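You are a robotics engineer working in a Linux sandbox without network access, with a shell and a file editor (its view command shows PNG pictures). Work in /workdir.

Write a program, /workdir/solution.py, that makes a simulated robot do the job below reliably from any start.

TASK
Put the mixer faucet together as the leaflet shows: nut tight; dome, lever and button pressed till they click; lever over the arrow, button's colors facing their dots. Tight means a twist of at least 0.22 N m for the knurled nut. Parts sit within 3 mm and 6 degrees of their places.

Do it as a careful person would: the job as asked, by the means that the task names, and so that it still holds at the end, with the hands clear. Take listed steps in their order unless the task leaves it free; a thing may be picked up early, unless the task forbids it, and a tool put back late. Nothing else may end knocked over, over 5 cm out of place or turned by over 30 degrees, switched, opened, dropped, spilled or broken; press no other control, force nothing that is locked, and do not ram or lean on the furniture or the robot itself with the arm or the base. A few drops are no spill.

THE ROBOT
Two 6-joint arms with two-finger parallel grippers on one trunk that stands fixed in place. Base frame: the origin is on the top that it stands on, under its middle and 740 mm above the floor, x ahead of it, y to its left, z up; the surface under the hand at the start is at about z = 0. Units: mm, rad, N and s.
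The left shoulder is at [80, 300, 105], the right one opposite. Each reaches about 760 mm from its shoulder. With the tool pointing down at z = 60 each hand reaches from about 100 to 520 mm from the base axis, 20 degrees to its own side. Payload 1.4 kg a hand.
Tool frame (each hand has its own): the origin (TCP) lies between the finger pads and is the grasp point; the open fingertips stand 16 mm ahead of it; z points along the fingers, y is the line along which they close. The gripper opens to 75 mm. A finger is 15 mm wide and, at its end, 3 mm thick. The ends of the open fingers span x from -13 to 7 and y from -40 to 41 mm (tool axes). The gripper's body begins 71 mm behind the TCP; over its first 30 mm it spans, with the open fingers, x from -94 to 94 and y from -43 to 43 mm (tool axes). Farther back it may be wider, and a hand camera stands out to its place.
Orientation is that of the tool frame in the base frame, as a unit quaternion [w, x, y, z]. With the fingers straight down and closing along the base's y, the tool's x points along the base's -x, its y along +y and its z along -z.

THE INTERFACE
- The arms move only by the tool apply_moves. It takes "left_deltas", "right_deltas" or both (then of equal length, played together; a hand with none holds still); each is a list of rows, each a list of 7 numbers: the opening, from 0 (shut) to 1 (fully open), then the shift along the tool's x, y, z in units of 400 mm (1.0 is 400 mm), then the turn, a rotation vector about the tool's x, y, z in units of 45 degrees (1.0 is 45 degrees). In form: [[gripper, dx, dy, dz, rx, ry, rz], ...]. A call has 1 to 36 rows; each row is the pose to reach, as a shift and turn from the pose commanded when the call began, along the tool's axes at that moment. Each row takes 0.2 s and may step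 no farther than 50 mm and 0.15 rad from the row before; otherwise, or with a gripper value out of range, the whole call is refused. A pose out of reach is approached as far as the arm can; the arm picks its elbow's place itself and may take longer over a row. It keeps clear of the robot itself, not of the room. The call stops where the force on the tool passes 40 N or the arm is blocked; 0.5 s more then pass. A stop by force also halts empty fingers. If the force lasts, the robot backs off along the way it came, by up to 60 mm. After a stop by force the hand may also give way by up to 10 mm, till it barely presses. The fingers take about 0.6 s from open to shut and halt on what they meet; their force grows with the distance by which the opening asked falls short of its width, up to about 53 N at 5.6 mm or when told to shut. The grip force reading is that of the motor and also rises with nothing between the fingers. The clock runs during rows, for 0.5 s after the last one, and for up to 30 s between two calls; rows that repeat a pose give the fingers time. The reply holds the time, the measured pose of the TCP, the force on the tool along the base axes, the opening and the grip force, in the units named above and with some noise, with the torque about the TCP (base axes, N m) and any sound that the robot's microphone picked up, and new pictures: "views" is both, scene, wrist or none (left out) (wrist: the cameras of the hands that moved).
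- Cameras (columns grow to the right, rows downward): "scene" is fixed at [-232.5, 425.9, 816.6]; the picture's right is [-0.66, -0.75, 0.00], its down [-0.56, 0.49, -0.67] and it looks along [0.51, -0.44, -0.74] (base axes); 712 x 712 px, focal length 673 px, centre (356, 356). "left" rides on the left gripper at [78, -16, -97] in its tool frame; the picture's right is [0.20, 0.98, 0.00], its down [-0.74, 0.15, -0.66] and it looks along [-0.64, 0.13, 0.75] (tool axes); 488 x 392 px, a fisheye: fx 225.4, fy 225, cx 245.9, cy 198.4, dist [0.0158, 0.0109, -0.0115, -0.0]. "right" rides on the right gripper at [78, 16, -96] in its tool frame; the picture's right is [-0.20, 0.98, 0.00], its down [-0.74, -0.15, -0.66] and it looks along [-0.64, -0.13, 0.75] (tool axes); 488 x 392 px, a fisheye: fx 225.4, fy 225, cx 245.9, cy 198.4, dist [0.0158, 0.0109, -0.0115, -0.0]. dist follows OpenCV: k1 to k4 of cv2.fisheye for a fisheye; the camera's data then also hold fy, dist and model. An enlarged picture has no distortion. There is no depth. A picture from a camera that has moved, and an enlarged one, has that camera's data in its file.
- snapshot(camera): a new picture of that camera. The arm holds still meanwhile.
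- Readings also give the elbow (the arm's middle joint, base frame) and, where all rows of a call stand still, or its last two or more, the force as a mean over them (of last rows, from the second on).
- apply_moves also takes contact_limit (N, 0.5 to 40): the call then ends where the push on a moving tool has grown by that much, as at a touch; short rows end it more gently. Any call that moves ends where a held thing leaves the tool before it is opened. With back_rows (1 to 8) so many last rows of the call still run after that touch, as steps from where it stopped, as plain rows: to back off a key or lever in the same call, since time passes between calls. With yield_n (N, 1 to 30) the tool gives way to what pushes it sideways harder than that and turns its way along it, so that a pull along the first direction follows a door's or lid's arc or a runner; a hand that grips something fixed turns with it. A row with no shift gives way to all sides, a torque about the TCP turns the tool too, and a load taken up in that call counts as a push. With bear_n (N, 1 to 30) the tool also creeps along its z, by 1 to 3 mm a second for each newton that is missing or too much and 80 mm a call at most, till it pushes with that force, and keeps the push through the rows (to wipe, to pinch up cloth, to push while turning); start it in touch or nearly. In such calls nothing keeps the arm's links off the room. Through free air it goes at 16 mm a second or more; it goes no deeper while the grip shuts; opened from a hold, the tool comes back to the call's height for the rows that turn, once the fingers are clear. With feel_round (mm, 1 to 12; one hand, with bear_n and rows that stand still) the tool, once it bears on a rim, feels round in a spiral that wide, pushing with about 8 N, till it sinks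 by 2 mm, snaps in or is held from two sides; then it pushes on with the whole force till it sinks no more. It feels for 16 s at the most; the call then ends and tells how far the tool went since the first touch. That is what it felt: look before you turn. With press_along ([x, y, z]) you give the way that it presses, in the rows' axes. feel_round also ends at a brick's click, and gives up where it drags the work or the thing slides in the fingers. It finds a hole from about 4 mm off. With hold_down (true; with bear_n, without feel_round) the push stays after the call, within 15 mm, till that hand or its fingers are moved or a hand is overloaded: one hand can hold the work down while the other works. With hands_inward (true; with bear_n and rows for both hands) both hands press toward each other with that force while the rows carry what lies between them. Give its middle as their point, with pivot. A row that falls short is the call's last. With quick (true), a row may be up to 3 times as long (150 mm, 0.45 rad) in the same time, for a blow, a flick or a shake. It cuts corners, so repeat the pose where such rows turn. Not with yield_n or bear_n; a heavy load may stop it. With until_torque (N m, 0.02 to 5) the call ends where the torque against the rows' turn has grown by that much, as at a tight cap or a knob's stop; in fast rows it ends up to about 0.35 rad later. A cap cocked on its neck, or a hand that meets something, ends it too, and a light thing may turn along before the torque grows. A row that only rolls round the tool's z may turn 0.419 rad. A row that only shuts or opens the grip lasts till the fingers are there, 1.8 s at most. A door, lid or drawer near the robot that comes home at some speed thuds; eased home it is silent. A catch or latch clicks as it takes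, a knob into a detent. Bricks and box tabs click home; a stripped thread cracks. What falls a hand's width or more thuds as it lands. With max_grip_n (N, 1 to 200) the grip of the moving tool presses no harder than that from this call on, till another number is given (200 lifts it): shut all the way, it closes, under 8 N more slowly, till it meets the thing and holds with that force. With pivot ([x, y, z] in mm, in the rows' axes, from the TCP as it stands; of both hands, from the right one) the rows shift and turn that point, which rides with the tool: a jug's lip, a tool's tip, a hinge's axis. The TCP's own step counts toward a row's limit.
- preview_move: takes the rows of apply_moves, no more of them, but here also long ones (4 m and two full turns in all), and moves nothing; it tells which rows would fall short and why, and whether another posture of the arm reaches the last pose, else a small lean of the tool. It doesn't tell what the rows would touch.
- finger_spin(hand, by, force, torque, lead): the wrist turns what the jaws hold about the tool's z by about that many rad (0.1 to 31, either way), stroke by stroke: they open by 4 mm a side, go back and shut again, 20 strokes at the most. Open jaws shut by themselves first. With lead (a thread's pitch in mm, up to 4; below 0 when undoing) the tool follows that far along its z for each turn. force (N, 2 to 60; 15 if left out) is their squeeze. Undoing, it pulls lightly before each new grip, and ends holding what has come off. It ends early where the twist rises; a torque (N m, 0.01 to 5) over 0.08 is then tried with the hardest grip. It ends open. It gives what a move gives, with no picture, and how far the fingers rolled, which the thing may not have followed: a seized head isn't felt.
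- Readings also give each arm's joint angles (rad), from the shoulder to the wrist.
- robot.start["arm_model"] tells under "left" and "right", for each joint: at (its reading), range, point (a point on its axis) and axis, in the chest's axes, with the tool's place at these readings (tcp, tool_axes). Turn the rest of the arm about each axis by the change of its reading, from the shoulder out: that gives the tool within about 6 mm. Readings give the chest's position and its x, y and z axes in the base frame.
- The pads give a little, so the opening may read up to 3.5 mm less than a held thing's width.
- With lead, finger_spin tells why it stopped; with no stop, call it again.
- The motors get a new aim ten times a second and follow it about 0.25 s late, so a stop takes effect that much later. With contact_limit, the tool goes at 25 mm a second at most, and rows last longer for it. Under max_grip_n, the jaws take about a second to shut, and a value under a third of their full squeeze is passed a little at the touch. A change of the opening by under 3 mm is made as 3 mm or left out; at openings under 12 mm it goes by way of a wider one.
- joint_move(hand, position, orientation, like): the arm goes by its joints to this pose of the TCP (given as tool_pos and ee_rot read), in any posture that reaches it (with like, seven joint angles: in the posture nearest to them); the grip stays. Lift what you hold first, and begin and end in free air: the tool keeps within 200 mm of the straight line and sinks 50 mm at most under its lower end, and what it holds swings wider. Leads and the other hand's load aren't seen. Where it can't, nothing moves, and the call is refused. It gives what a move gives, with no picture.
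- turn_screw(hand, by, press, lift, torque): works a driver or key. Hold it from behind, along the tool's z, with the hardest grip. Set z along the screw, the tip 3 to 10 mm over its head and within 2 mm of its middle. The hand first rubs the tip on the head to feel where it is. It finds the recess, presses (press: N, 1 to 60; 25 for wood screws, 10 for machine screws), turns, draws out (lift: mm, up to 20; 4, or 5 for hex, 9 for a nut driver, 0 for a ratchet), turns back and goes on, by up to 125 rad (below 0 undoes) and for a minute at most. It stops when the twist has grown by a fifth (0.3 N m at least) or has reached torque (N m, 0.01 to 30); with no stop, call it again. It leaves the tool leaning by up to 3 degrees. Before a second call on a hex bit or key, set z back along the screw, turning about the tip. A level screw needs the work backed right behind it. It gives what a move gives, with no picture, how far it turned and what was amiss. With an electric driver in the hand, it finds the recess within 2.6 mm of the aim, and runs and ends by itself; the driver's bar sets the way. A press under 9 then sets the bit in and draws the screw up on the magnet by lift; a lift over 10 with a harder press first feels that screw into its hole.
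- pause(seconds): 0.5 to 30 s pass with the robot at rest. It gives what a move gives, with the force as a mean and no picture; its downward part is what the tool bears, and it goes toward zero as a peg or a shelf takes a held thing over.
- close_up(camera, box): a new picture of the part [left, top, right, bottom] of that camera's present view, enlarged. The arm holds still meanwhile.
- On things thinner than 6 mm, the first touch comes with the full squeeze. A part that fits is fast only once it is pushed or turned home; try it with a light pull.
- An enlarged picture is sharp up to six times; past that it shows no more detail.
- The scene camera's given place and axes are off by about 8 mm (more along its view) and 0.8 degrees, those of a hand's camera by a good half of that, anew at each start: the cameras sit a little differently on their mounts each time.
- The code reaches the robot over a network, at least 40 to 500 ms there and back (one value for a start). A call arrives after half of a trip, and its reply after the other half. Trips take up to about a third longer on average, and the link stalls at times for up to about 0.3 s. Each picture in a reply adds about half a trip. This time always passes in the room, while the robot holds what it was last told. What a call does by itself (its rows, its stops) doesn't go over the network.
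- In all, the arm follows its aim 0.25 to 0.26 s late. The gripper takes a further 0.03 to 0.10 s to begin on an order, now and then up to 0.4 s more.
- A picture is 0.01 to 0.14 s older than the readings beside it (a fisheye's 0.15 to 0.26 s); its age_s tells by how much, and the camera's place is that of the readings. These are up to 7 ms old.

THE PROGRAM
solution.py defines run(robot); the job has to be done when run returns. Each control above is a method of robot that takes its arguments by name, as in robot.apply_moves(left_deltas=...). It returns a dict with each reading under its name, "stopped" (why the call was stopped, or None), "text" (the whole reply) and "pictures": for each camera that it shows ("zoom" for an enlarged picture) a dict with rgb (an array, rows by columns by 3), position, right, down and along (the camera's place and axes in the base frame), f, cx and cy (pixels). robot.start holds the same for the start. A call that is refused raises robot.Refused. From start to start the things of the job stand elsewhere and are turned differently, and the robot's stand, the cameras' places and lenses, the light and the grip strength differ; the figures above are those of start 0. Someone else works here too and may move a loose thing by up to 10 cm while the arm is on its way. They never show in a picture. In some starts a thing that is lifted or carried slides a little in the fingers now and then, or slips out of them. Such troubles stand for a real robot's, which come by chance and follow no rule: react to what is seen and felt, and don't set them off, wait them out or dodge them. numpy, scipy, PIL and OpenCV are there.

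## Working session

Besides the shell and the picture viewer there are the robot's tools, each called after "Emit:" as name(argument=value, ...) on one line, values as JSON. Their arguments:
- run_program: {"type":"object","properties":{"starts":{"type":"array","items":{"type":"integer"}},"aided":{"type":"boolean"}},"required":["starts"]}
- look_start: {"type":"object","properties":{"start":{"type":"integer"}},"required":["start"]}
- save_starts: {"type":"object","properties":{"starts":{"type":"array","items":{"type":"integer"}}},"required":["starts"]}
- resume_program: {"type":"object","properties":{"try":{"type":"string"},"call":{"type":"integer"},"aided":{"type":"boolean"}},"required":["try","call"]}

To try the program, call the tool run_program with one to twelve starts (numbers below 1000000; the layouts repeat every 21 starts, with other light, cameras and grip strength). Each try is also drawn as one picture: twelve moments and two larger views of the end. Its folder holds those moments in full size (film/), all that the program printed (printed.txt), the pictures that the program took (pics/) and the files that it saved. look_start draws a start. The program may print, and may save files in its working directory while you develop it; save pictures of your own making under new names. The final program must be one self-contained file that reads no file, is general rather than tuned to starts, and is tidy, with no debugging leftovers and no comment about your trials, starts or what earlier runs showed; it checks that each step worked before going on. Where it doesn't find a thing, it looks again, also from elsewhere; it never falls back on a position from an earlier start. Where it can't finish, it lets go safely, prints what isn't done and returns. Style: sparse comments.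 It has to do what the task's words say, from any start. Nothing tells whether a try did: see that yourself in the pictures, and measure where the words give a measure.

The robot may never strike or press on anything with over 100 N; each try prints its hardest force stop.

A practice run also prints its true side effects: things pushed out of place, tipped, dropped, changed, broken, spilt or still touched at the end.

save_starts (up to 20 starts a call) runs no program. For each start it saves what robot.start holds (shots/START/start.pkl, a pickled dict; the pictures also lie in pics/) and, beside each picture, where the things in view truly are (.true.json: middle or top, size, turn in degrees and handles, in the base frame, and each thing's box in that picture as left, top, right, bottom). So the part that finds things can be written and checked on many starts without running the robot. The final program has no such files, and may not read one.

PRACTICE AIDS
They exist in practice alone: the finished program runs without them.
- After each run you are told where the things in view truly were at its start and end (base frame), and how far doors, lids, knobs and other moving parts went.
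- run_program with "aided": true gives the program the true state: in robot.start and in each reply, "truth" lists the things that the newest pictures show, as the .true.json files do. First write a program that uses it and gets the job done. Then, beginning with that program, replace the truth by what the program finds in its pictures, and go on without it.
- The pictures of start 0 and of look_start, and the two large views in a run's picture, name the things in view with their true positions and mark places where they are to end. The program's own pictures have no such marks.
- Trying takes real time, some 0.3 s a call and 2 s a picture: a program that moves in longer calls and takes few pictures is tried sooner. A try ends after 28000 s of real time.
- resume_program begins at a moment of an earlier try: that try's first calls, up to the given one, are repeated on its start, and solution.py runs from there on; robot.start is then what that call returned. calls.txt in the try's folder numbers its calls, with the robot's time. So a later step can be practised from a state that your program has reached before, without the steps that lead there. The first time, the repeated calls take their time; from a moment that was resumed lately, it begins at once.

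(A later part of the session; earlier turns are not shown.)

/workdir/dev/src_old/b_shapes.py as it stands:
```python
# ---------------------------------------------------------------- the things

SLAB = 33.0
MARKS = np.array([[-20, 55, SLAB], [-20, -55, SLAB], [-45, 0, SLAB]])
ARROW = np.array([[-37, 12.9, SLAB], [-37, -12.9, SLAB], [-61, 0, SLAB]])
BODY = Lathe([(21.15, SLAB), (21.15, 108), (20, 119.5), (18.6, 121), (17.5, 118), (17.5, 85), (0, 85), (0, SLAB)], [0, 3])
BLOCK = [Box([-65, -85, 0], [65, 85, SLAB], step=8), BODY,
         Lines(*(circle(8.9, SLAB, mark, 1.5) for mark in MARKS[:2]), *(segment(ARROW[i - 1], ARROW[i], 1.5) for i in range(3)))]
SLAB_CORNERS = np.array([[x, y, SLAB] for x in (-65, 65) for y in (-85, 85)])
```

```bash
cd /workdir; wc -l src/*.py dev/*.py; cat src/a_geometry.py src/b_shapes.py
```

```text
   248 src/a_geometry.py
   102 src/b_shapes.py
   327 src/c_vision.py
   252 src/d_arm.py
   182 src/e_cell.py
   471 src/f_job.py
    70 dev/base.py
    18 dev/blk0.py
     2 dev/build.py
    33 dev/cal1.py
    39 dev/cal2.py
    49 dev/cal3.py
    58 dev/cal4.py
    39 dev/cal5.py
    22 dev/cal6.py
    28 dev/cal7.py
    14 dev/cal8.py
     8 dev/ds.py
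     4 dev/ed.py
    26 dev/exp1.py
    18 dev/exp2.py
    65 dev/exp3.py
    27 dev/exp4.py
    44 dev/exp5.py
    45 dev/exp6.py
    11 dev/fr.py
    15 dev/full.py
     8 dev/g1.py
    14 dev/g2.py
    13 dev/g3.py
    11 dev/g4.py
     9 dev/g5.py
    23 dev/g6.py
    48 dev/geo.py
    20 dev/h1.py
    10 dev/h2.py
   101 dev/harness.py
    44 dev/kin.py
    20 dev/kin0.py
    16 dev/lay.py
    17 dev/p1.py
     6 dev/p2.py
     8 dev/p3.py
    10 dev/p4.py
    11 dev/p5.py
    11 dev/p6.py
    18 dev/s1.py
  1582 dev/sol.py
   541 dev/sol_old.py
     7 dev/t1.py
    14 dev/t2.py
    32 dev/t3.py
    14 dev/t4.py
    39 dev/t5.py
     8 dev/t6.py
    95 dev/vis.py
    26 dev/x1.py
    17 dev/x2.py
    45 dev/x3.py
     9 dev/x4.py
    31 dev/x5.py
    11 dev/x6.py
    19 dev/x7.py
    11 dev/x8.py
  5136 total
"""Assembles the mixer faucet. Units: mm, rad, N. Poses are 4x4 matrices."""
import contextlib
import itertools

import cv2
import numpy as np
from scipy.optimize import least_squares
from scipy.spatial.transform import Rotation

rad = np.radians
norm = np.linalg.norm
inv = np.linalg.inv
UP = np.array([0.0, 0.0, 1.0])


class Trouble(Exception):
    """A step did not work."""


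class NoView(Trouble):
    """No camera can be brought to see a place."""


# ---------------------------------------------------------------- geometry

def pose(R, p):
    T = np.zeros(np.broadcast_shapes(np.shape(R)[:-2], np.shape(p)[:-1]) + (4, 4))
    T[..., :3, :3], T[..., :3, 3], T[..., 3, 3] = R, p, 1
    return T


def vector(*parts):
    return np.stack(np.broadcast_arrays(*parts), -1).astype(float)


def shift(x, y, z):
    return pose(np.eye(3), vector(x, y, z))


def turn(x, y, z):
    v = vector(x, y, z)
    return pose(Rotation.from_rotvec(v.reshape(-1, 3)).as_matrix().reshape(v.shape + (3,)), 0)


def twist(x):
    return shift(*x[3:6]) @ turn(*x[:3])


def at(T, P):
    """Points moved by a pose, or by each of a stack of poses."""
    origin = T[..., :3, 3]
    return np.asarray(P) @ T[..., :3, :3].swapaxes(-1, -2) + (origin[..., None, :] if np.ndim(P) > 1 else origin)


def rotvec(T):
    return Rotation.from_matrix(T[..., :3, :3].reshape(-1, 3, 3)).as_rotvec().reshape(T.shape[:-2] + (3,))


def unit(v):
    return np.asarray(v, float) / np.maximum(norm(v, axis=-1, keepdims=True), 1e-12)


def wrap(a):
    return (a + np.pi) % (2 * np.pi) - np.pi


def heading(T):
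    return np.arctan2(T[..., 1, 0], T[..., 0, 0])


def tilt(T):
    return np.arccos(np.clip(T[..., 2, 2], -1, 1))


def about(point, T):
    return shift(*point) @ T @ shift(*-np.asarray(point))


def level(T):
    return shift(T[0, 3], T[1, 3], 0) @ turn(0, 0, heading(T))


def raised(T, z):
    return shift(0, 0, z) @ T


def at_height(T, z):
    return raised(T, z - T[2, 3])


def between(A, B, step=30.0, angle=0.1):
    """Poses along the straight way from A to B, without A."""
    D = inv(A) @ B
    v = rotvec(D)
    n = int(max(norm(D[:3, 3]) / step, norm(v) / angle)) + 1
    return A @ twist(np.outer(np.r_[v, D[:3, 3]], np.arange(1, n + 1) / n))


def leaning(azimuth, lean):
    """Tool axes with level jaws, the fingers leaning from straight down toward the azimuth."""
    return turn(0, 0, azimuth) @ turn(0, np.pi - lean, 0)


def circle(r, z, centre=(0, 0), step=2.0):
    a = np.linspace(0, 2 * np.pi, max(20, int(2 * np.pi * r / step)), endpoint=False)
    return (np.c_[centre[0] + r * np.cos(a), centre[1] + r * np.sin(a), z + 0 * a],
            np.c_[-np.sin(a), np.cos(a), 0 * a])


def segment(a, b, step=2.0):
    a, b = np.array(a, float), np.array(b, float)
    n = max(1, int(norm(b - a) / step))
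    return a + (b - a) * ((np.arange(n) + 0.5) / n)[:, None], np.tile(unit(b - a), (n, 1))


def join(curves):
    curves = [(np.zeros((0, 3)), np.zeros((0, 3)))] + list(curves)
    return np.vstack([c[0] for c in curves]), np.vstack([c[1] for c in curves])


class Lathe:
    """A turned solid. The outline runs up the outside and down the inside; rims index its sharp corners."""

    def __init__(self, outline, rims=(), frame=np.eye(4), step=2.0):
        self.outline, self.rims, self.frame, self.step = np.array(outline, float), rims, frame, step
        self.inward = inv(frame)
        self.circles = [circle(r, z, step=step) for r, z in self.outline]
        self.low = self.outline[:, 1].min() - 10
        width, height = ((self.outline.max(0) - [0, self.low] + 10) * 5).astype(int)
        solid = np.zeros((height, width), np.uint8)
        cv2.fillPoly(solid, [np.round((self.outline - [0, self.low]) * 5).astype(np.int32)], 1)
        inner = np.maximum(cv2.distanceTransform(solid, cv2.DIST_L2, 5) - 1, 0)
        self.field = (cv2.distanceTransform(1 - solid, cv2.DIST_L2, 5) - inner) / 5

    def distance(self, P):
        Q = at(self.inward, P)
        r, z = np.hypot(Q[..., 0], Q[..., 1]) * 5, (Q[..., 2] - self.low) * 5
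        i, j = np.clip(z, 0, self.field.shape[0] - 1), np.minimum(r, self.field.shape[1] - 1)
        return self.field[(i + 0.5).astype(int), (j + 0.5).astype(int)] + np.hypot(z - i, r - j) / 5

    def edges(self, eye):
        e = at(self.inward, eye)
        sides = np.roll(self.outline, -1, 0) - self.outline
        curves = []
        for i, ((r, z), (dr, dz), (P, t)) in enumerate(zip(self.outline, sides, self.circles)):
            if r > 0 and self.rims:
                out = P[:, :2] @ e[:2] / r - r
                before, after = (side[1] * out > side[0] * (e[2] - z) for side in (sides[i - 1], sides[i]))
                convex = sides[i - 1, 0] * dz > sides[i - 1, 1] * dr
                keep = before | after if i in self.rims else (before != after) & convex
                curves.append((P[keep], t[keep]))
            c = (r + (e[2] - z) * dr / dz) / max(np.hypot(e[0], e[1]), 1e-6) if dz > 0.5 else 1
            if abs(c) < 1:
                for a in np.arctan2(e[1], e[0]) + np.arccos(c) * np.array([1, -1]):
                    u = np.array([np.cos(a), np.sin(a)])
                    curves.append(segment([*(r * u), z], [*((r + dr) * u), z + dz], self.step))
        P, t = join(curves)
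        return at(self.frame, P), t @ self.frame[:3, :3].T


class Box:
    def __init__(self, low, high, frame=np.eye(4), step=2.0):
        self.middle, self.half = np.add(high, low) / 2, np.subtract(high, low) / 2
        self.inward = inv(frame)
        corners = [np.where([i & 1, i & 2, i & 4], high, low) for i in range(8)]
        P, t = join(segment(corners[i], corners[i | b], step) for i in range(8) for b in (1, 2, 4) if not i & b)
        self.lines = at(frame, P), t @ frame[:3, :3].T

    def distance(self, P):
        d = abs(at(self.inward, P) - self.middle) - self.half
        return norm(np.maximum(d, 0), axis=-1) + np.minimum(d.max(-1), 0)

    def edges(self, eye):
        return self.lines


class Lines:
    """Edges with no solid behind them."""

    def __init__(self, *curves):
        self.lines = join(curves)

    def distance(self, P):
        return np.full(P.shape[:-1], 1e3)

    def edges(self, eye):
        return self.lines


def rod(r, a, b):
    """A round bar between two points (x, z)."""
    way = np.subtract(b, a)
    return Lathe([(r, 0), (r, norm(way)), (0, norm(way)), (0, 0)], [], shift(a[0], 0, a[1]) @ turn(0, np.arctan2(*way), 0))


class Shape:
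    """A solid made of pieces."""

    def __init__(self, *pieces):
        self.pieces, self.sketches = pieces, {}
        points = np.vstack([p.edges(eye)[0] for p in pieces for eye in np.r_[np.eye(3), -np.eye(3)] * 400])
        self.skin = points[np.unique(points // 7, axis=0, return_index=True)[1]]
        self.middle, self.half = (points.max(0) + points.min(0)) / 2, np.ptp(points, axis=0) / 2
        points = self.middle + self.half * np.random.default_rng(0).uniform(-1, 1, (3000, 3))
        self.flesh = points[self.distance(points, 1) < -0.7][:32]

    def distance(self, P, reach):
        """Signed distances; exact only within reach."""
        x, y, z = np.moveaxis(abs(P - self.middle) - self.half, -1, 0)
        d = np.maximum(np.maximum(x, y), z)
        near = d < reach
        if near.any():
            P = P[near]
            d[near] = np.min([piece.distance(P) for piece in self.pieces], axis=0)
        return d

    def gap(self, T, points, radii):
        """The least distance from each set of balls to the shape in pose T, up to 30 mm."""
        inward, radii = inv(T), np.broadcast_to(radii, points.shape[-2])
        probes = points[..., ::6, :]
        near = ((abs(at(inward, probes) - self.middle) - self.half).max(-1) < 130).any(-1)
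        gaps = np.full(near.shape, 30.0)
        if near.any():
            inward = np.broadcast_to(inward, near.shape + (4, 4))[near]
            gaps[near] = (self.distance(at(inward, points[near]), radii + 30) - radii).min(-1).clip(None, 30)
        return gaps

    def hides(self, P, eye):
        rays = P[:, None] + unit(eye - P)[:, None] * np.cumsum(np.linspace(0.5, 5, 45))[:, None]
        return self.distance(rays, 1).min(1) < -0.25

    def edges(self, eye):
        P, t = join(piece.edges(eye) for piece in self.pieces)
        seen = ~self.hides(P, eye)
        return P[seen], t[seen]

    def sketch(self, eyes, count):
        """For each eye, a few edge points and their directions."""
        ways = unit(eyes - self.middle)
        cells = np.round(np.arctan2(ways[:, 1], ways[:, 0]) / rad(15)) % 24 + 24 * np.round(np.arccos(ways[:, 2]) / rad(12))
        cells, index = np.unique(cells, return_inverse=True)
        for cell in set(cells) - set(self.sketches):
            way = (turn(0, 0, rad(15) * (cell % 24)) @ turn(0, rad(12) * (cell // 24), 0))[:3, 2]
            edges = np.array(self.edges(self.middle + 250 * way), np.float32)
            self.sketches[cell] = edges[:, (np.arange(96) * 0.618034 % 1 * edges.shape[1]).astype(int)]
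        return np.stack([self.sketches[cell][:, :count] for cell in cells], 1)[:, index]


# ---------------------------------------------------------------- the things
# The world frame is the block's: its origin lies on the table under the faucet, and the arrow points along -x.
# A part's origin is at its foot, and its lug, handle or tube points along -x.

SLAB, FLOOR = 33.0, 4.0
MARKS = np.array([[-20, 55, SLAB], [-20, -55, SLAB], [-45, 0, SLAB]])
ARROW = np.array([[-37, 12.9, SLAB], [-37, -12.9, SLAB], [-61, 0, SLAB]])
SLAB_CORNERS = np.array([[x, y, SLAB] for x in (-65, 65) for y in (-85, 85)])
BLOCK = Shape(Box([-65, -85, 0], [65, 85, SLAB], step=8),
              Lathe([(21.15, SLAB), (21.15, 108), (20, 119.5), (18.6, 121), (17.5, 118), (17.5, 85), (0, 85), (0, SLAB)], [0, 3]),
              Lines(*(circle(8.9, SLAB, mark, 1.5) for mark in MARKS[:2]), *(segment(ARROW[i - 1], ARROW[i], 1.5) for i in range(3))))

FOOT = Shape(Lathe([(29, 0), (29, 6), (26.5, 10), (21.8, 10), (21.8, 0)], [0, 2, 3, 4]))
GLIDE = Shape(Lathe([(26.05, 0), (26.05, 2.5), (21.85, 2.5), (21.85, 0)], range(4)))
SPOUT = Shape(Lathe([(26.5, 0), (26.5, 50), (21.8, 50), (21.8, 0)], range(4)),
              rod(9.45, (-28, 20.6), (-105, 82.7)), rod(9.45, (-105, 82.7), (-124, 95.9)),
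              Lathe([(12.45, 71.7), (12.45, 102.8), (8.45, 107.2), (0, 107.2), (0, 71.7)], range(3), shift(-131.7, 0, 0)))
CARTRIDGE = Shape(Lathe([(17.45, 0), (17.45, 36.3), (11, 36.3), (11, 52.8), (9.5, 54.5), (0, 54.5), (0, 0)], range(4)),
                  Box([-4.4, -4.4, 54], [4.4, 4.4, 75.1]), Box([-21, -3.75, 27.6], [-17, 3.75, 35.3], step=0.8))
NUT = Shape(Lathe([(26.6, 0), (26.6, 20), (20.1, 20), (20.1, 26.9), (11.8, 26.9), (11.8, 15), (20, 15), (20, 0)], range(5)))
DOME = Shape(Lathe([(27, 0), (27, 8.5), (25.5, 12), (23.4, 15), (20, 17), (12.7, 18), (12.7, 15.5), (20, 10), (20, 0)], [0, 5]))
LEVER = Shape(Lathe([(17, 0), (17, 28.4), (15.5, 30.5), (8.45, 30.5), (8.45, 23), (0, 23), (0, 0)], range(5)),
              Box([-91.6, -7.4, 20.6], [-15, 7.4, 26]))
BUTTON = Shape(Lathe([(7.5, 0), (7.5, 12), (6.6, 12.9), (0, 12.9), (0, 0)], [0, 1], step=1))

RIM = [Box([-85, -135, 0], [-81, 135, 10], step=6), Box([81, -135, 0], [85, 135, 10], step=6),
       Box([-85, -135, 0], [85, -131, 10], step=6), Box([-85, 131, 0], [85, 135, 10], step=6)]
RING_RESTS = [Box([-70, y - 2, FLOOR], [-14, y + 2, 13]) for y in (-12, 12, 76, 100)] + [Box([27, 80.5, FLOOR], [57, 93.5, 74])]
LEVER_REST = [Box([-53, -94.5, FLOOR], [-31, -86.5, 23])]
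TRAYS = [Shape(*RIM, *RING_RESTS), Shape(*RIM, *LEVER_REST)]

LEAFLET_ZONE = Shape(Box([0, -340, -40], [150, 340, 310], shift(105, 0, 0) @ turn(0, rad(27), 0), step=30))
WALL = -555.0
TABLE = np.array([[-260, -550], [170, 550]])
MAST = Shape(Lathe([(70, 0), (70, 600), (0, 600), (0, 0)], [0, 1], step=30))
PLINTH = Shape(Lathe([(38, 0), (38, 50), (50, 60), (50, 100), (0, 100), (0, 0)], [0, 3], step=30))
UPPER_ARM = Shape(Box([-38, -45, -35], [38, 45, 300], step=30))
FOREARM = Shape(Box([-45, -45, -40], [290, 45, 105], step=30))
HAND = Shape(Box([-100, -65, -260], [105, 65, 16], step=30))

# Colours as log(R / B) and log(G / sqrt(R B)), then how far each may stray.
PALE, BRASS, BLUE = (0.27, 0.02, 0.33, 0.2), (1.7, 0.35, 0.6, 0.3), (-1.1, -0.02, 0.42, 0.2)
RED, SLATE = (1.0, -0.5, 0.8, 0.36), (-0.45, 0.04, 0.33, 0.2)


class Thing:
    def __init__(self, name, shape, place=None):
        self.name, self.shape, self.pose = name, shape, place

    def points(self):
        return at(self.pose, self.shape.skin)

    def middle(self):
        return at(self.pose, self.shape.middle)

    def hides(self, P, eye):
        inward = inv(self.pose)
        return self.shape.hides(at(inward, P), at(inward, eye))


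class Part(Thing):
    """Its foot meets the faucet at the height entry and ends at seat; the fingers let go of it higher by drop.

    Grips are heights of the fingertips over the foot, the best first. Rests are rolls and pitches at rest, in degrees.
    A picture has to bear the part out with the score clear.
    """

    def __init__(self, name, shape, width, grips, entry, seat, clear, drop=0, keyed=False, snaps=False,
                 rests=((0, 0),), colour=PALE):
        super().__init__(name, shape)
        self.width, self.grips, self.entry, self.seat, self.drop = width, grips, entry, seat, drop
        self.clear, self.keyed, self.snaps, self.colour = clear, keyed, snaps, colour
        self.rests = [turn(rad(roll), 0, 0) @ turn(0, rad(pitch), 0) for roll, pitch in rests]
        self.last_seen, self.loose = None, snaps or shape is NUT

    def core(self, T):
        """Points of the part in this pose, without the far end of its handle or tube."""
        return at(T, self.shape.skin[self.shape.skin[:, 0] > -85])

    def resting(self, x, y, yaw, floor, attitude):
        """Poses in which the part's lowest point lies on a floor."""
        return shift(x, y, floor - at(attitude, self.shape.skin)[..., 2].min(-1)) @ turn(0, 0, yaw) @ attitude

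    def lose(self):
        if self.pose is not None:
            self.last_seen, self.pose = self.middle() * [1, 1, 0], None


def kit():
    sideways = (85, 0), (-85, 0)
    any_way = (0, 0), (90, 0), (-90, 0), (0, 90), (0, -90)
    return [Part("foot ring", FOOT, 57, (0,), 121, 33, 0.72, drop=12),
            Part("lower glide ring", GLIDE, 51, (-4, -0.5), 121, 44.5, 0.76, drop=12),
            Part("spout", SPOUT, 52, (14, 27, 36), 121, 48, 0.6, keyed=True, rests=((0, -30), (0, 0), *sideways)),
            Part("upper glide ring", GLIDE, 51, (-4, -0.5), 121, 99, 0.76, drop=8),
            Part("cartridge", CARTRIDGE, 22, (41,), 121, 85, 0.7, keyed=True, rests=any_way, colour=BLUE),
            Part("nut", NUT, 53, (4,), 124, 103.5, 0.65, drop=6, rests=any_way[:2], colour=BRASS),
            Part("dome", DOME, 53, (0.5,), 131, 124.5, 0.63, snaps=True),
            Part("lever", LEVER, 34, (7,), 160, 143.5, 0.68, keyed=True, snaps=True, rests=((0, -15), (0, 0), *sideways)),
            Part("button", BUTTON, 15, (8,), 174, 167, 0.65, keyed=True, snaps=True, rests=any_way, colour=RED)]
```

```bash
cd /workdir; cat src/c_vision.py
```

```text
# ---------------------------------------------------------------- pictures

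def camera_pose(picture):
    axes = np.c_[picture["right"], picture["down"], picture["along"]]
    return pose(Rotation.from_matrix(axes).as_matrix(), picture["position"])


class View:
    """An undistorted picture with its camera's pose."""

    def __init__(self, picture, camera):
        self.rgb, self.f, self.camera = picture["rgb"], picture["f"], camera
        self.centre = np.array([picture["cx"], picture["cy"]]) - 0.5
        gain = 110 / max(self.rgb.mean(), 30)
        self.smooth = cv2.GaussianBlur(10 * np.sqrt(self.rgb.astype(np.float32) * np.float32(gain) + 8), (0, 0), 1.0)
        self.free = np.ones(self.rgb.shape[:2], np.float32)
        self.edge_maps = {}

    @property
    def eye(self):
        return self.camera[:3, 3]

    def pixel(self, P):
        C = at(inv(self.camera), P)
        return C[..., :2] / np.maximum(C[..., 2:], 1e-3) * self.f + self.centre

    def zoom(self, point):
        """Pixels per mm."""
        return self.f / norm(point - self.eye)

    def slopes(self, P, pivot, ways):
        """How far the points' pixels move along these ways with a turn about the pivot and a shift."""
        C = at(inv(self.camera), P)
        g = (np.c_[ways, -(ways * C[:, :2]).sum(1) / C[:, 2]] * self.f / C[:, 2:]) @ self.camera[:3, :3].T
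        return np.c_[np.cross(P - pivot, g), g]

    def on_plane(self, uv, z):
        way = vector(*np.moveaxis((uv - self.centre) / self.f, -1, 0), 1) @ self.camera[:3, :3].T
        return self.eye + way * ((z - self.eye[2]) / np.minimum(way[..., 2], -1e-3))[..., None]

    def sample(self, image, uv, border=cv2.BORDER_REPLICATE):
        grid = np.clip(uv, -9, 9999).astype(np.float32).reshape(len(uv), -1, 2)
        values = cv2.remap(image, grid, None, cv2.INTER_LINEAR, borderMode=border)
        return values.reshape(uv.shape[:-1] + image.shape[2:])

    def colours(self, P):
        return self.sample(self.rgb, self.pixel(P)).astype(float)

    def likeness(self, colour):
        """How well each pixel has this colour."""
        r, g, b = np.moveaxis(np.log(cv2.GaussianBlur(self.rgb, (0, 0), 1.2) + np.float32(6)), -1, 0)
        return np.exp(-((r - b - colour[0]) / colour[2]) ** 4 - ((g - (r + b) / 2 - colour[1]) / colour[3]) ** 4) * self.free

    def share(self, likeness, P):
        return self.sample(likeness, self.pixel(P), cv2.BORDER_CONSTANT).mean(-1)

    def shows(self, P):
        return self.sample(self.free, self.pixel(P), cv2.BORDER_CONSTANT) > 0.99

    def blank(self, P):
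        """Leaves out the outline of these points."""
        cv2.fillConvexPoly(self.free, cv2.convexHull(np.clip(self.pixel(P), -20000, 20000).astype(np.int32)), 0)

    def outline(self, shape, T, screens):
        """The shape's edges that this view should show, and their share of all."""
        P, t = shape.edges(at(inv(T), self.eye))
        seen = np.ones(len(P), bool)
        for screen in screens:
            seen &= ~screen.hides(at(T, P), self.eye)
        seen &= self.shows(at(T, P))
        return P[seen], t[seen], seen.mean()

    def find_edges(self, P, t, reach):
        """Searches across each edge: gives its normals, offsets (px) and weights."""
        uv = self.pixel(P)
        way = unit(self.pixel(P + 0.01 * t) - uv)
        normal = np.c_[-way[:, 1], way[:, 0]]
        k = np.arange(-int(reach) - 2, int(reach) + 3)
        spots = uv[:, None] + normal[:, None] * k[:, None]
        profile = sum(self.sample(self.smooth, spots + s * way[:, None]) for s in (-2, 0, 2)) / 3
        g = norm(profile[:, 2:] - profile[:, :-2], axis=-1) / 2
        a, b, c, k = g[:, :-2], g[:, 1:-1], g[:, 2:], k[2:-2]
        peak = (b >= a) & (b > c) & (b > 0.8)
        best = (peak * np.sqrt(b) * np.exp(-(k / reach) ** 2)).argmax(1)
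        pick = np.arange(len(P)), best
        offset = k[best] + 0.5 * (a - c)[pick] / np.minimum((a - 2 * b + c)[pick], -1e-6)
        weight = peak[pick] * np.minimum(b[pick] / 3, 1)
        return normal, np.where(weight > 0, offset, 0), weight

    def edge_map(self, slack):
        """For eight directions, how clearly an edge runs that way within so many pixels."""
        if slack not in self.edge_maps:
            gx, gy = (cv2.Sobel(self.smooth, -1, *order, scale=1 / 8) for order in ((1, 0), (0, 1)))
            doubled = (gy * gy - gx * gx).sum(-1) - 2j * (gx * gy).sum(-1)
            strength = np.clip((np.sqrt(abs(doubled)) - 0.6) / 3, 0, 1) * self.free
            disc = cv2.getStructuringElement(cv2.MORPH_ELLIPSE, (2 * (slack // 2) + 1,) * 2)
            maps = np.array([cv2.GaussianBlur(cv2.dilate(np.float32(strength * np.cos(np.angle(doubled) / 2 - a) ** 12), disc),
                                              (0, 0), 0.3 + slack / 3) for a in np.arange(8) * np.pi / 8])
            maps = np.where(self.free > 0, maps - 0.7 * np.roll(maps, 4, 0), 0.1)
            self.edge_maps[slack] = np.pad(maps, ((0, 0), (1, 1), (1, 1)), constant_values=0.1).astype(np.float32)
        return self.edge_maps[slack]

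    def rate(self, shape, poses, slack, count=96):
        """How well the picture's edges bear out each pose, to within slack mm."""
        C = (inv(self.camera) @ poses).astype(np.float32)
        R, origin = C[:, :3, :3], C[:, None, :3, 3]
        P, t = shape.sketch(-(origin @ R)[:, 0], count) @ R.swapaxes(1, 2)
        P += origin
        flat = P[..., :2] / np.maximum(P[..., 2:], 1)
        way = t[..., :2] - flat * t[..., 2:]
        maps = self.edge_map(int(np.clip(slack * self.zoom(poses[len(poses) // 2, :3, 3]), 1, 24)))
        u, v = np.moveaxis(np.clip(flat * np.float32(self.f) + np.float32(self.centre + 1.5), 0, len(maps[0]) - 1).astype(int), -1, 0)
        return maps[np.rint(np.arctan2(way[..., 1], way[..., 0]) * np.float32(8 / np.pi)).astype(int) % 8, v, u].mean(1)

    def solve(self, T, P, uv, firmness=0.0):
        """The pose, near T, that puts the points P on the pixels uv; also their misses."""
        x = np.zeros(6)
        prior = firmness * np.diag(1 / np.repeat([0.07, 15], 3) ** 2) + 1e-9 * np.eye(6)
        for scale in (30, 10, 4, 2, 1, 0.7, 0.5, 0.5):
            W = at(T, P)
            miss = uv - self.pixel(W)
            J = np.vstack([self.slopes(W, W.mean(0), np.tile(axis, (len(P), 1))) for axis in np.eye(2)])
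            w = np.tile(1 / (1 + (norm(miss, axis=1) / scale) ** 2), 2) if len(P) > 8 else np.ones(len(J))
            step = np.linalg.solve((J.T * w) @ J + prior, (J.T * w) @ miss.T.ravel() - prior @ x)
            x, T = x + step, about(W.mean(0), twist(step)) @ T
        return T, uv - self.pixel(at(T, P))


def fit(views, shape, T, doubt, reaches=(2, 1.5, 1, 0.7, 0.5), screens=()):
    """Draws a shape's edges onto those in the views. Doubt: how far off T's turns and shifts may be. Gives pose and score."""
    prior, moved = np.diag(10 / np.square(doubt)), np.zeros(6)
    for i, reach in enumerate(reaches):
        if i % 3 == 0:
            outlines = [(view, *view.outline(shape, T, screens)) for view in views]
            outlines = [(view, P, t) for view, P, t, share in outlines if len(P) > 12 and share > 0.15]
            if not outlines:
                return T, 0.0
        rows = []
        for view, P, t in outlines:
            pixels = max(reach * view.zoom(T[:3, 3]), 2)
            normal, offset, weight = view.find_edges(at(T, P), t @ T[:3, :3].T, pixels)
            rows.append((view.slopes(at(T, P), T[:3, 3], normal), offset, weight, np.full(len(P), pixels)))
        J, offset, weight, pixels = map(np.concatenate, zip(*rows))
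        step = np.zeros(6)
        for sharpness in (1, 2, 3):
            w = weight / (1 + ((offset - J @ step) * sharpness / pixels) ** 2) ** 2
            step = np.linalg.solve((J.T * w) @ J + prior, (J.T * w) @ offset - prior @ moved)
        moved, T = moved + step, about(T[:3, 3], twist(step)) @ T
    return T, float(np.mean(weight * np.exp(-2 * ((offset - J @ step) / pixels) ** 2)))


def refine(views, shape, guesses, doubt, slacks=(3, 1.5, 0.8), screens=()):
    """Searches round the guessed poses, ever more finely, and fits the best. Gives pose and score."""
    dice, poses = np.random.default_rng(0), np.reshape(guesses, (-1, 4, 4))
    for i, slack in enumerate(slacks):
        steps = twist((dice.normal(size=(3000, 6)) * doubt * 0.4 ** i).T)
        steps[:len(poses)] = np.eye(4)
        poses = poses[np.arange(3000) % len(poses)]
        pivots = shift(*at(poses, shape.middle).T)
        poses = pivots @ steps @ inv(pivots) @ poses
        poses = poses[np.argsort(-sum(view.rate(shape, poses, slack) for view in views))[:40]]
    return max((fit(views, shape, T, doubt, screens=screens) for T in poses[[0, 2, 6]]), key=lambda result: result[1])


def spot_block(view):
    """The block's pose from its two dots and its arrow, or None."""
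    hue, sat, val = cv2.split(cv2.cvtColor(cv2.GaussianBlur(view.rgb, (0, 0), 0.8), cv2.COLOR_RGB2HSV))
    hues = ((hue < 8) | (hue > 168), (hue > 100) & (hue < 132), (hue > 16) & (hue < 36))
    islands = [[], [], []]
    for colour, found in zip(hues, islands):
        for floor in (120, 170):
            _, _, stats, middles = cv2.connectedComponentsWithStats(np.uint8(colour & (sat > floor) & (val > 40)))
            for stat, uv in zip(stats[1:], middles[1:]):
                if stat[4] < 12:
                    continue
                p, *near = view.on_plane(uv + [[0, 0], [1, 0], [0, 1]], SLAB)
                area = stat[4] * norm(np.cross(*(near - p)))
                if 100 < area < 600 and stat[4] > 0.3 * stat[2] * stat[3] and norm(p) < 800:
                    found.append((uv, p))
    best, least = None, 0.25
    for marks in itertools.product(*islands):
        red, blue, arrow = (complex(*p[:2]) for _, p in marks)
        scale = (red - blue) / complex(*(MARKS[0] - MARKS[1])[:2])
        miss = abs(arrow - (red + blue) / 2 - scale * (MARKS[2, 0] - MARKS[0, 0])) / 60 + abs(abs(scale) - 1) / 2
        if miss < least:
            origin = (red + blue) / 2 - scale * MARKS[0, 0]
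            best, least = (shift(origin.real, origin.imag, 0) @ turn(0, 0, np.angle(scale)), marks), miss
    return None if best is None else view.solve(best[0], MARKS, np.array([uv for uv, _ in best[1]]), 1.0)[0]


class Granite:
    """A map of the block's speckled top, made from this run's pictures; it gives the block's pose exactly."""
    SCALE = 2.5
    GRID = np.stack(np.meshgrid(np.arange(-80, 80, 1 / SCALE), np.arange(-100, 100, 1 / SCALE), [SLAB],
                                indexing="ij"), -1)[:, :, 0]

    def __init__(self, views, poses):
        self.map, self.known = self.flatten(views[0], poses[0])
        pairs = [self.pairs(v, T, 24) for v, T in zip(views, poses)]
        usable = [(v, T, p) for v, T, p in zip(views, poses, pairs) if len(p[0]) > 25]
        if len(usable) < 4:
            raise Trouble("the block is not seen well enough")
        dots = np.median([[self.dot(v, v.solve(T, *p)[0], mark) for mark in MARKS[:2]] for v, T, p in usable], 0)

        def warp(P, h):
            """Takes skew and perspective out of the map, and keeps the dots in their places."""
            z, (red, blue), marks = (Q[:, 0] + 1j * Q[:, 1] for Q in (P, dots, MARKS))
            z, red, blue = ((w + complex(*h[:2]) * w.conj()) / (1 + (h[2] * w.real + h[3] * w.imag) / 50) for w in (z, red, blue))
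            z = marks[0] + (z - red) * (marks[1] - marks[0]) / (blue - red)
            return vector(z.real, z.imag, SLAB)

        h = least_squares(lambda h: np.concatenate([v.solve(T, warp(P, h), uv)[1].ravel() for v, T, (P, uv) in usable]),
                          np.zeros(4), loss="soft_l1", f_scale=0.3, max_nfev=12).x
        flats = [self.flatten(v, v.solve(T, warp(P, h), uv)[0]) for v, T, (P, uv) in usable]
        self.known = np.sum([ok for _, ok in flats], 0) > 0
        self.map = np.ma.median(np.ma.array([f for f, _ in flats], mask=[~ok for _, ok in flats]), 0).filled(0).astype(np.float32)

    def dot(self, view, T, mark):
        colour = view.colours(at(T, self.GRID))
        away = norm(self.GRID - mark, axis=-1)
        tint = colour[..., 0] - colour[..., 2]
        inner, outer = np.median(tint[away < 5]), np.median(tint[(away > 11) & (away < 14)])
        return self.GRID[((tint - outer) / (inner - outer) > 0.5) & (away < 12)].mean(0)

    def flatten(self, view, T):
        way = unit(at(inv(T), view.eye) - self.GRID)
        along = np.clip(-(self.GRID * way)[..., :2].sum(-1) / np.maximum((way[..., :2] ** 2).sum(-1), 1e-6), 0, 95 / way[..., 2])
        clear = norm((self.GRID + along[..., None] * way)[..., :2], axis=-1) > 24
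        ok = clear & view.shows(at(T, self.GRID)) & (abs(self.GRID[..., :2]) < [63, 83]).all(-1)
        flat = view.sample(view.rgb.astype(np.float32).mean(-1), view.pixel(at(T, self.GRID)))
        mean = cv2.GaussianBlur(flat, (0, 0), 8)
        return (flat - mean) / (mean + 10), ok

    def pairs(self, view, T, reach, half=13):
        """Map points and the pixels at which the view shows them."""
        flat, ok = self.flatten(view, T)
        usable = cv2.erode(np.uint8(ok & self.known), np.ones((2 * half + 1,) * 2, np.uint8))
        edge, points, moved = half + reach, [], []
        for i, j in itertools.product(*(range(edge, n - edge, 18) for n in flat.shape)):
            if not usable[i, j]:
                continue
            c = cv2.matchTemplate(flat[i - edge:i + edge + 1, j - edge:j + edge + 1],
                                  self.map[i - half:i + half + 1, j - half:j + half + 1], cv2.TM_CCOEFF_NORMED)
            a, b = np.unravel_index(c.argmax(), c.shape)
            if c[a, b] > 0.65 and 0 < min(a, b) and max(a, b) < 2 * reach:
                fine = [0.5 * (u - w) / min(u - 2 * v + w, -1e-6) for u, v, w in (c[a - 1:a + 2, b], c[a, b - 1:b + 2])]
                points.append(self.GRID[i, j])
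                moved.append(self.GRID[i, j] + np.r_[np.add([a, b], fine) - reach, 0] / self.SCALE)
        return np.reshape(points, (-1, 3)), view.pixel(at(T, np.reshape(moved, (-1, 3))))

    def track(self, view, T=np.eye(4)):
        """The block's pose, or None."""
        for reach in (28, 6):
            P, uv = self.pairs(view, T, reach)
            if len(P) < 20:
                return None
            T, miss = view.solve(T, P, uv)
        good = P[norm(miss, axis=1) < 0.7]
        return T if len(good) >= 20 and np.linalg.eigvalsh(np.cov(good[:, :2].T))[0] > 40 else None


def button_turn(views, T):
    """The button's pose, turned so that its red half lies toward its +y."""
    angles = rad(np.arange(0, 360, 3))
    spots = np.concatenate([vector(r * np.cos(angles), r * np.sin(angles), 12.9) for r in (3, 4, 5)])
    for _ in range(2):
        colours = np.mean([view.colours(at(T, spots)) for view in views], 0)
        tint = (colours[:, 0] - colours[:, 2]) / (colours[:, 0] + colours[:, 2] + 20)
        red = np.clip((tint - np.mean(np.percentile(tint, [20, 80]))) * 8, -1, 1) @ spots
        T = T @ turn(0, 0, np.arctan2(red[1], red[0]) - np.pi / 2)
    return T


def lug_turn(view, T):
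    """The cartridge's pose, turned so that its white lug and its square stem fit the picture."""
    poses = T @ turn(0, 0, rad(np.arange(0, 360, 3)))
    lug = at(poses, vector(-19.5, [-2, 0, 2], 35.4))
    hidden = CARTRIDGE.hides(at(inv(T), lug[:, 1]) + 1.5 * UP, at(inv(T), view.eye))
    white = np.where(hidden, 0.4, view.share(view.likeness(PALE), lug))
    return poses[np.argmax(view.rate(CARTRIDGE, poses, 0.8) + 0.3 * white)]


def sightings(view, part, known, dice):
    """The likeliest places of a loose part in a view: for each a rating and some poses."""
    like = view.likeness(part.colour)
    scale = view.zoom(view.on_plane(np.full(2, len(like) / 2), 0))
    like *= np.clip(3.5 - 5 * cv2.blur(like, (int(90 * scale) | 1,) * 2), 0, 1)
    for thing in known:
        for uv in view.pixel(at(thing.pose, np.r_[thing.shape.skin, thing.shape.flesh])).clip(-99, 999):
            cv2.circle(like, uv.astype(int).tolist(), int(6 * scale), 0, -1)
    uv = np.argwhere(cv2.erode(like, np.ones((3, 3))) > 0.5)[:, ::-1]
    spots = view.on_plane(uv, 20)
    uv = uv[((spots[:, :2] > TABLE[0]) & (spots[:, :2] < TABLE[1])).all(1) & (norm(spots - view.eye, axis=1) < 520)]
    if len(uv) < 10:
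        return []
    n, likely = min(30000, len(uv) * (2 + 10 * part.keyed)), []
    for rest in part.rests:
        poses = part.resting(0, 0, dice.uniform(0, 2 * np.pi, n), FLOOR, rest)
        anchors = at(poses, dice.choice(part.shape.flesh, (n, 1)))[:, 0]
        poses = shift(*(view.on_plane(dice.choice(uv, n), anchors[:, 2]) - anchors).T) @ poses
        rating = view.rate(part.shape, poses, 5, 24) + 0.3 * view.share(like, at(poses, part.shape.flesh[:10]))
        likely.append(poses[np.argsort(-rating)[:500]])
    poses = np.concatenate(likely)
    share = view.share(like, at(poses, part.shape.flesh))
    rating = (view.rate(part.shape, poses, 4) + 0.3 * share) * (share > 0.12)
    middles, found = at(poses, part.shape.middle), []
    while len(found) < 3 and rating.max() > 0.4:
        rivals = rating * (norm(middles - middles[rating.argmax()], axis=1) < 25)
        found.append((rating.max(), poses[np.argsort(-rivals)[:min(12, np.count_nonzero(rivals))]]))
        rating = rating - rivals
    return found


def spot_trays(views):
    grid = np.stack(np.meshgrid(*map(np.arange, *TABLE, (5, 5)), [FLOOR]), -1).reshape(-1, 3)
    votes = sum((view.share(view.likeness(SLATE), grid[:, None]) - 0.4) * view.shows(grid) for view in views)
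    trays = []
    for side, shape in zip((1, -1), TRAYS):
        blue = grid[(votes > 0) & (side * grid[:, 1] > 0)]
        if len(blue) > 600:
            way = np.linalg.eigh(np.cov(blue[:, :2].T))[1][:, 0]
            guess = shift(*blue.mean(0)[:2], 0) @ turn(0, 0, np.arctan(way[1] / way[0]))
            T, _ = refine(views, shape, guess, [0.001, 0.001, 0.1, 12, 12, 0.2], (16, 8, 4))
            trays.append(Thing("tray", shape, T))
    return trays
```

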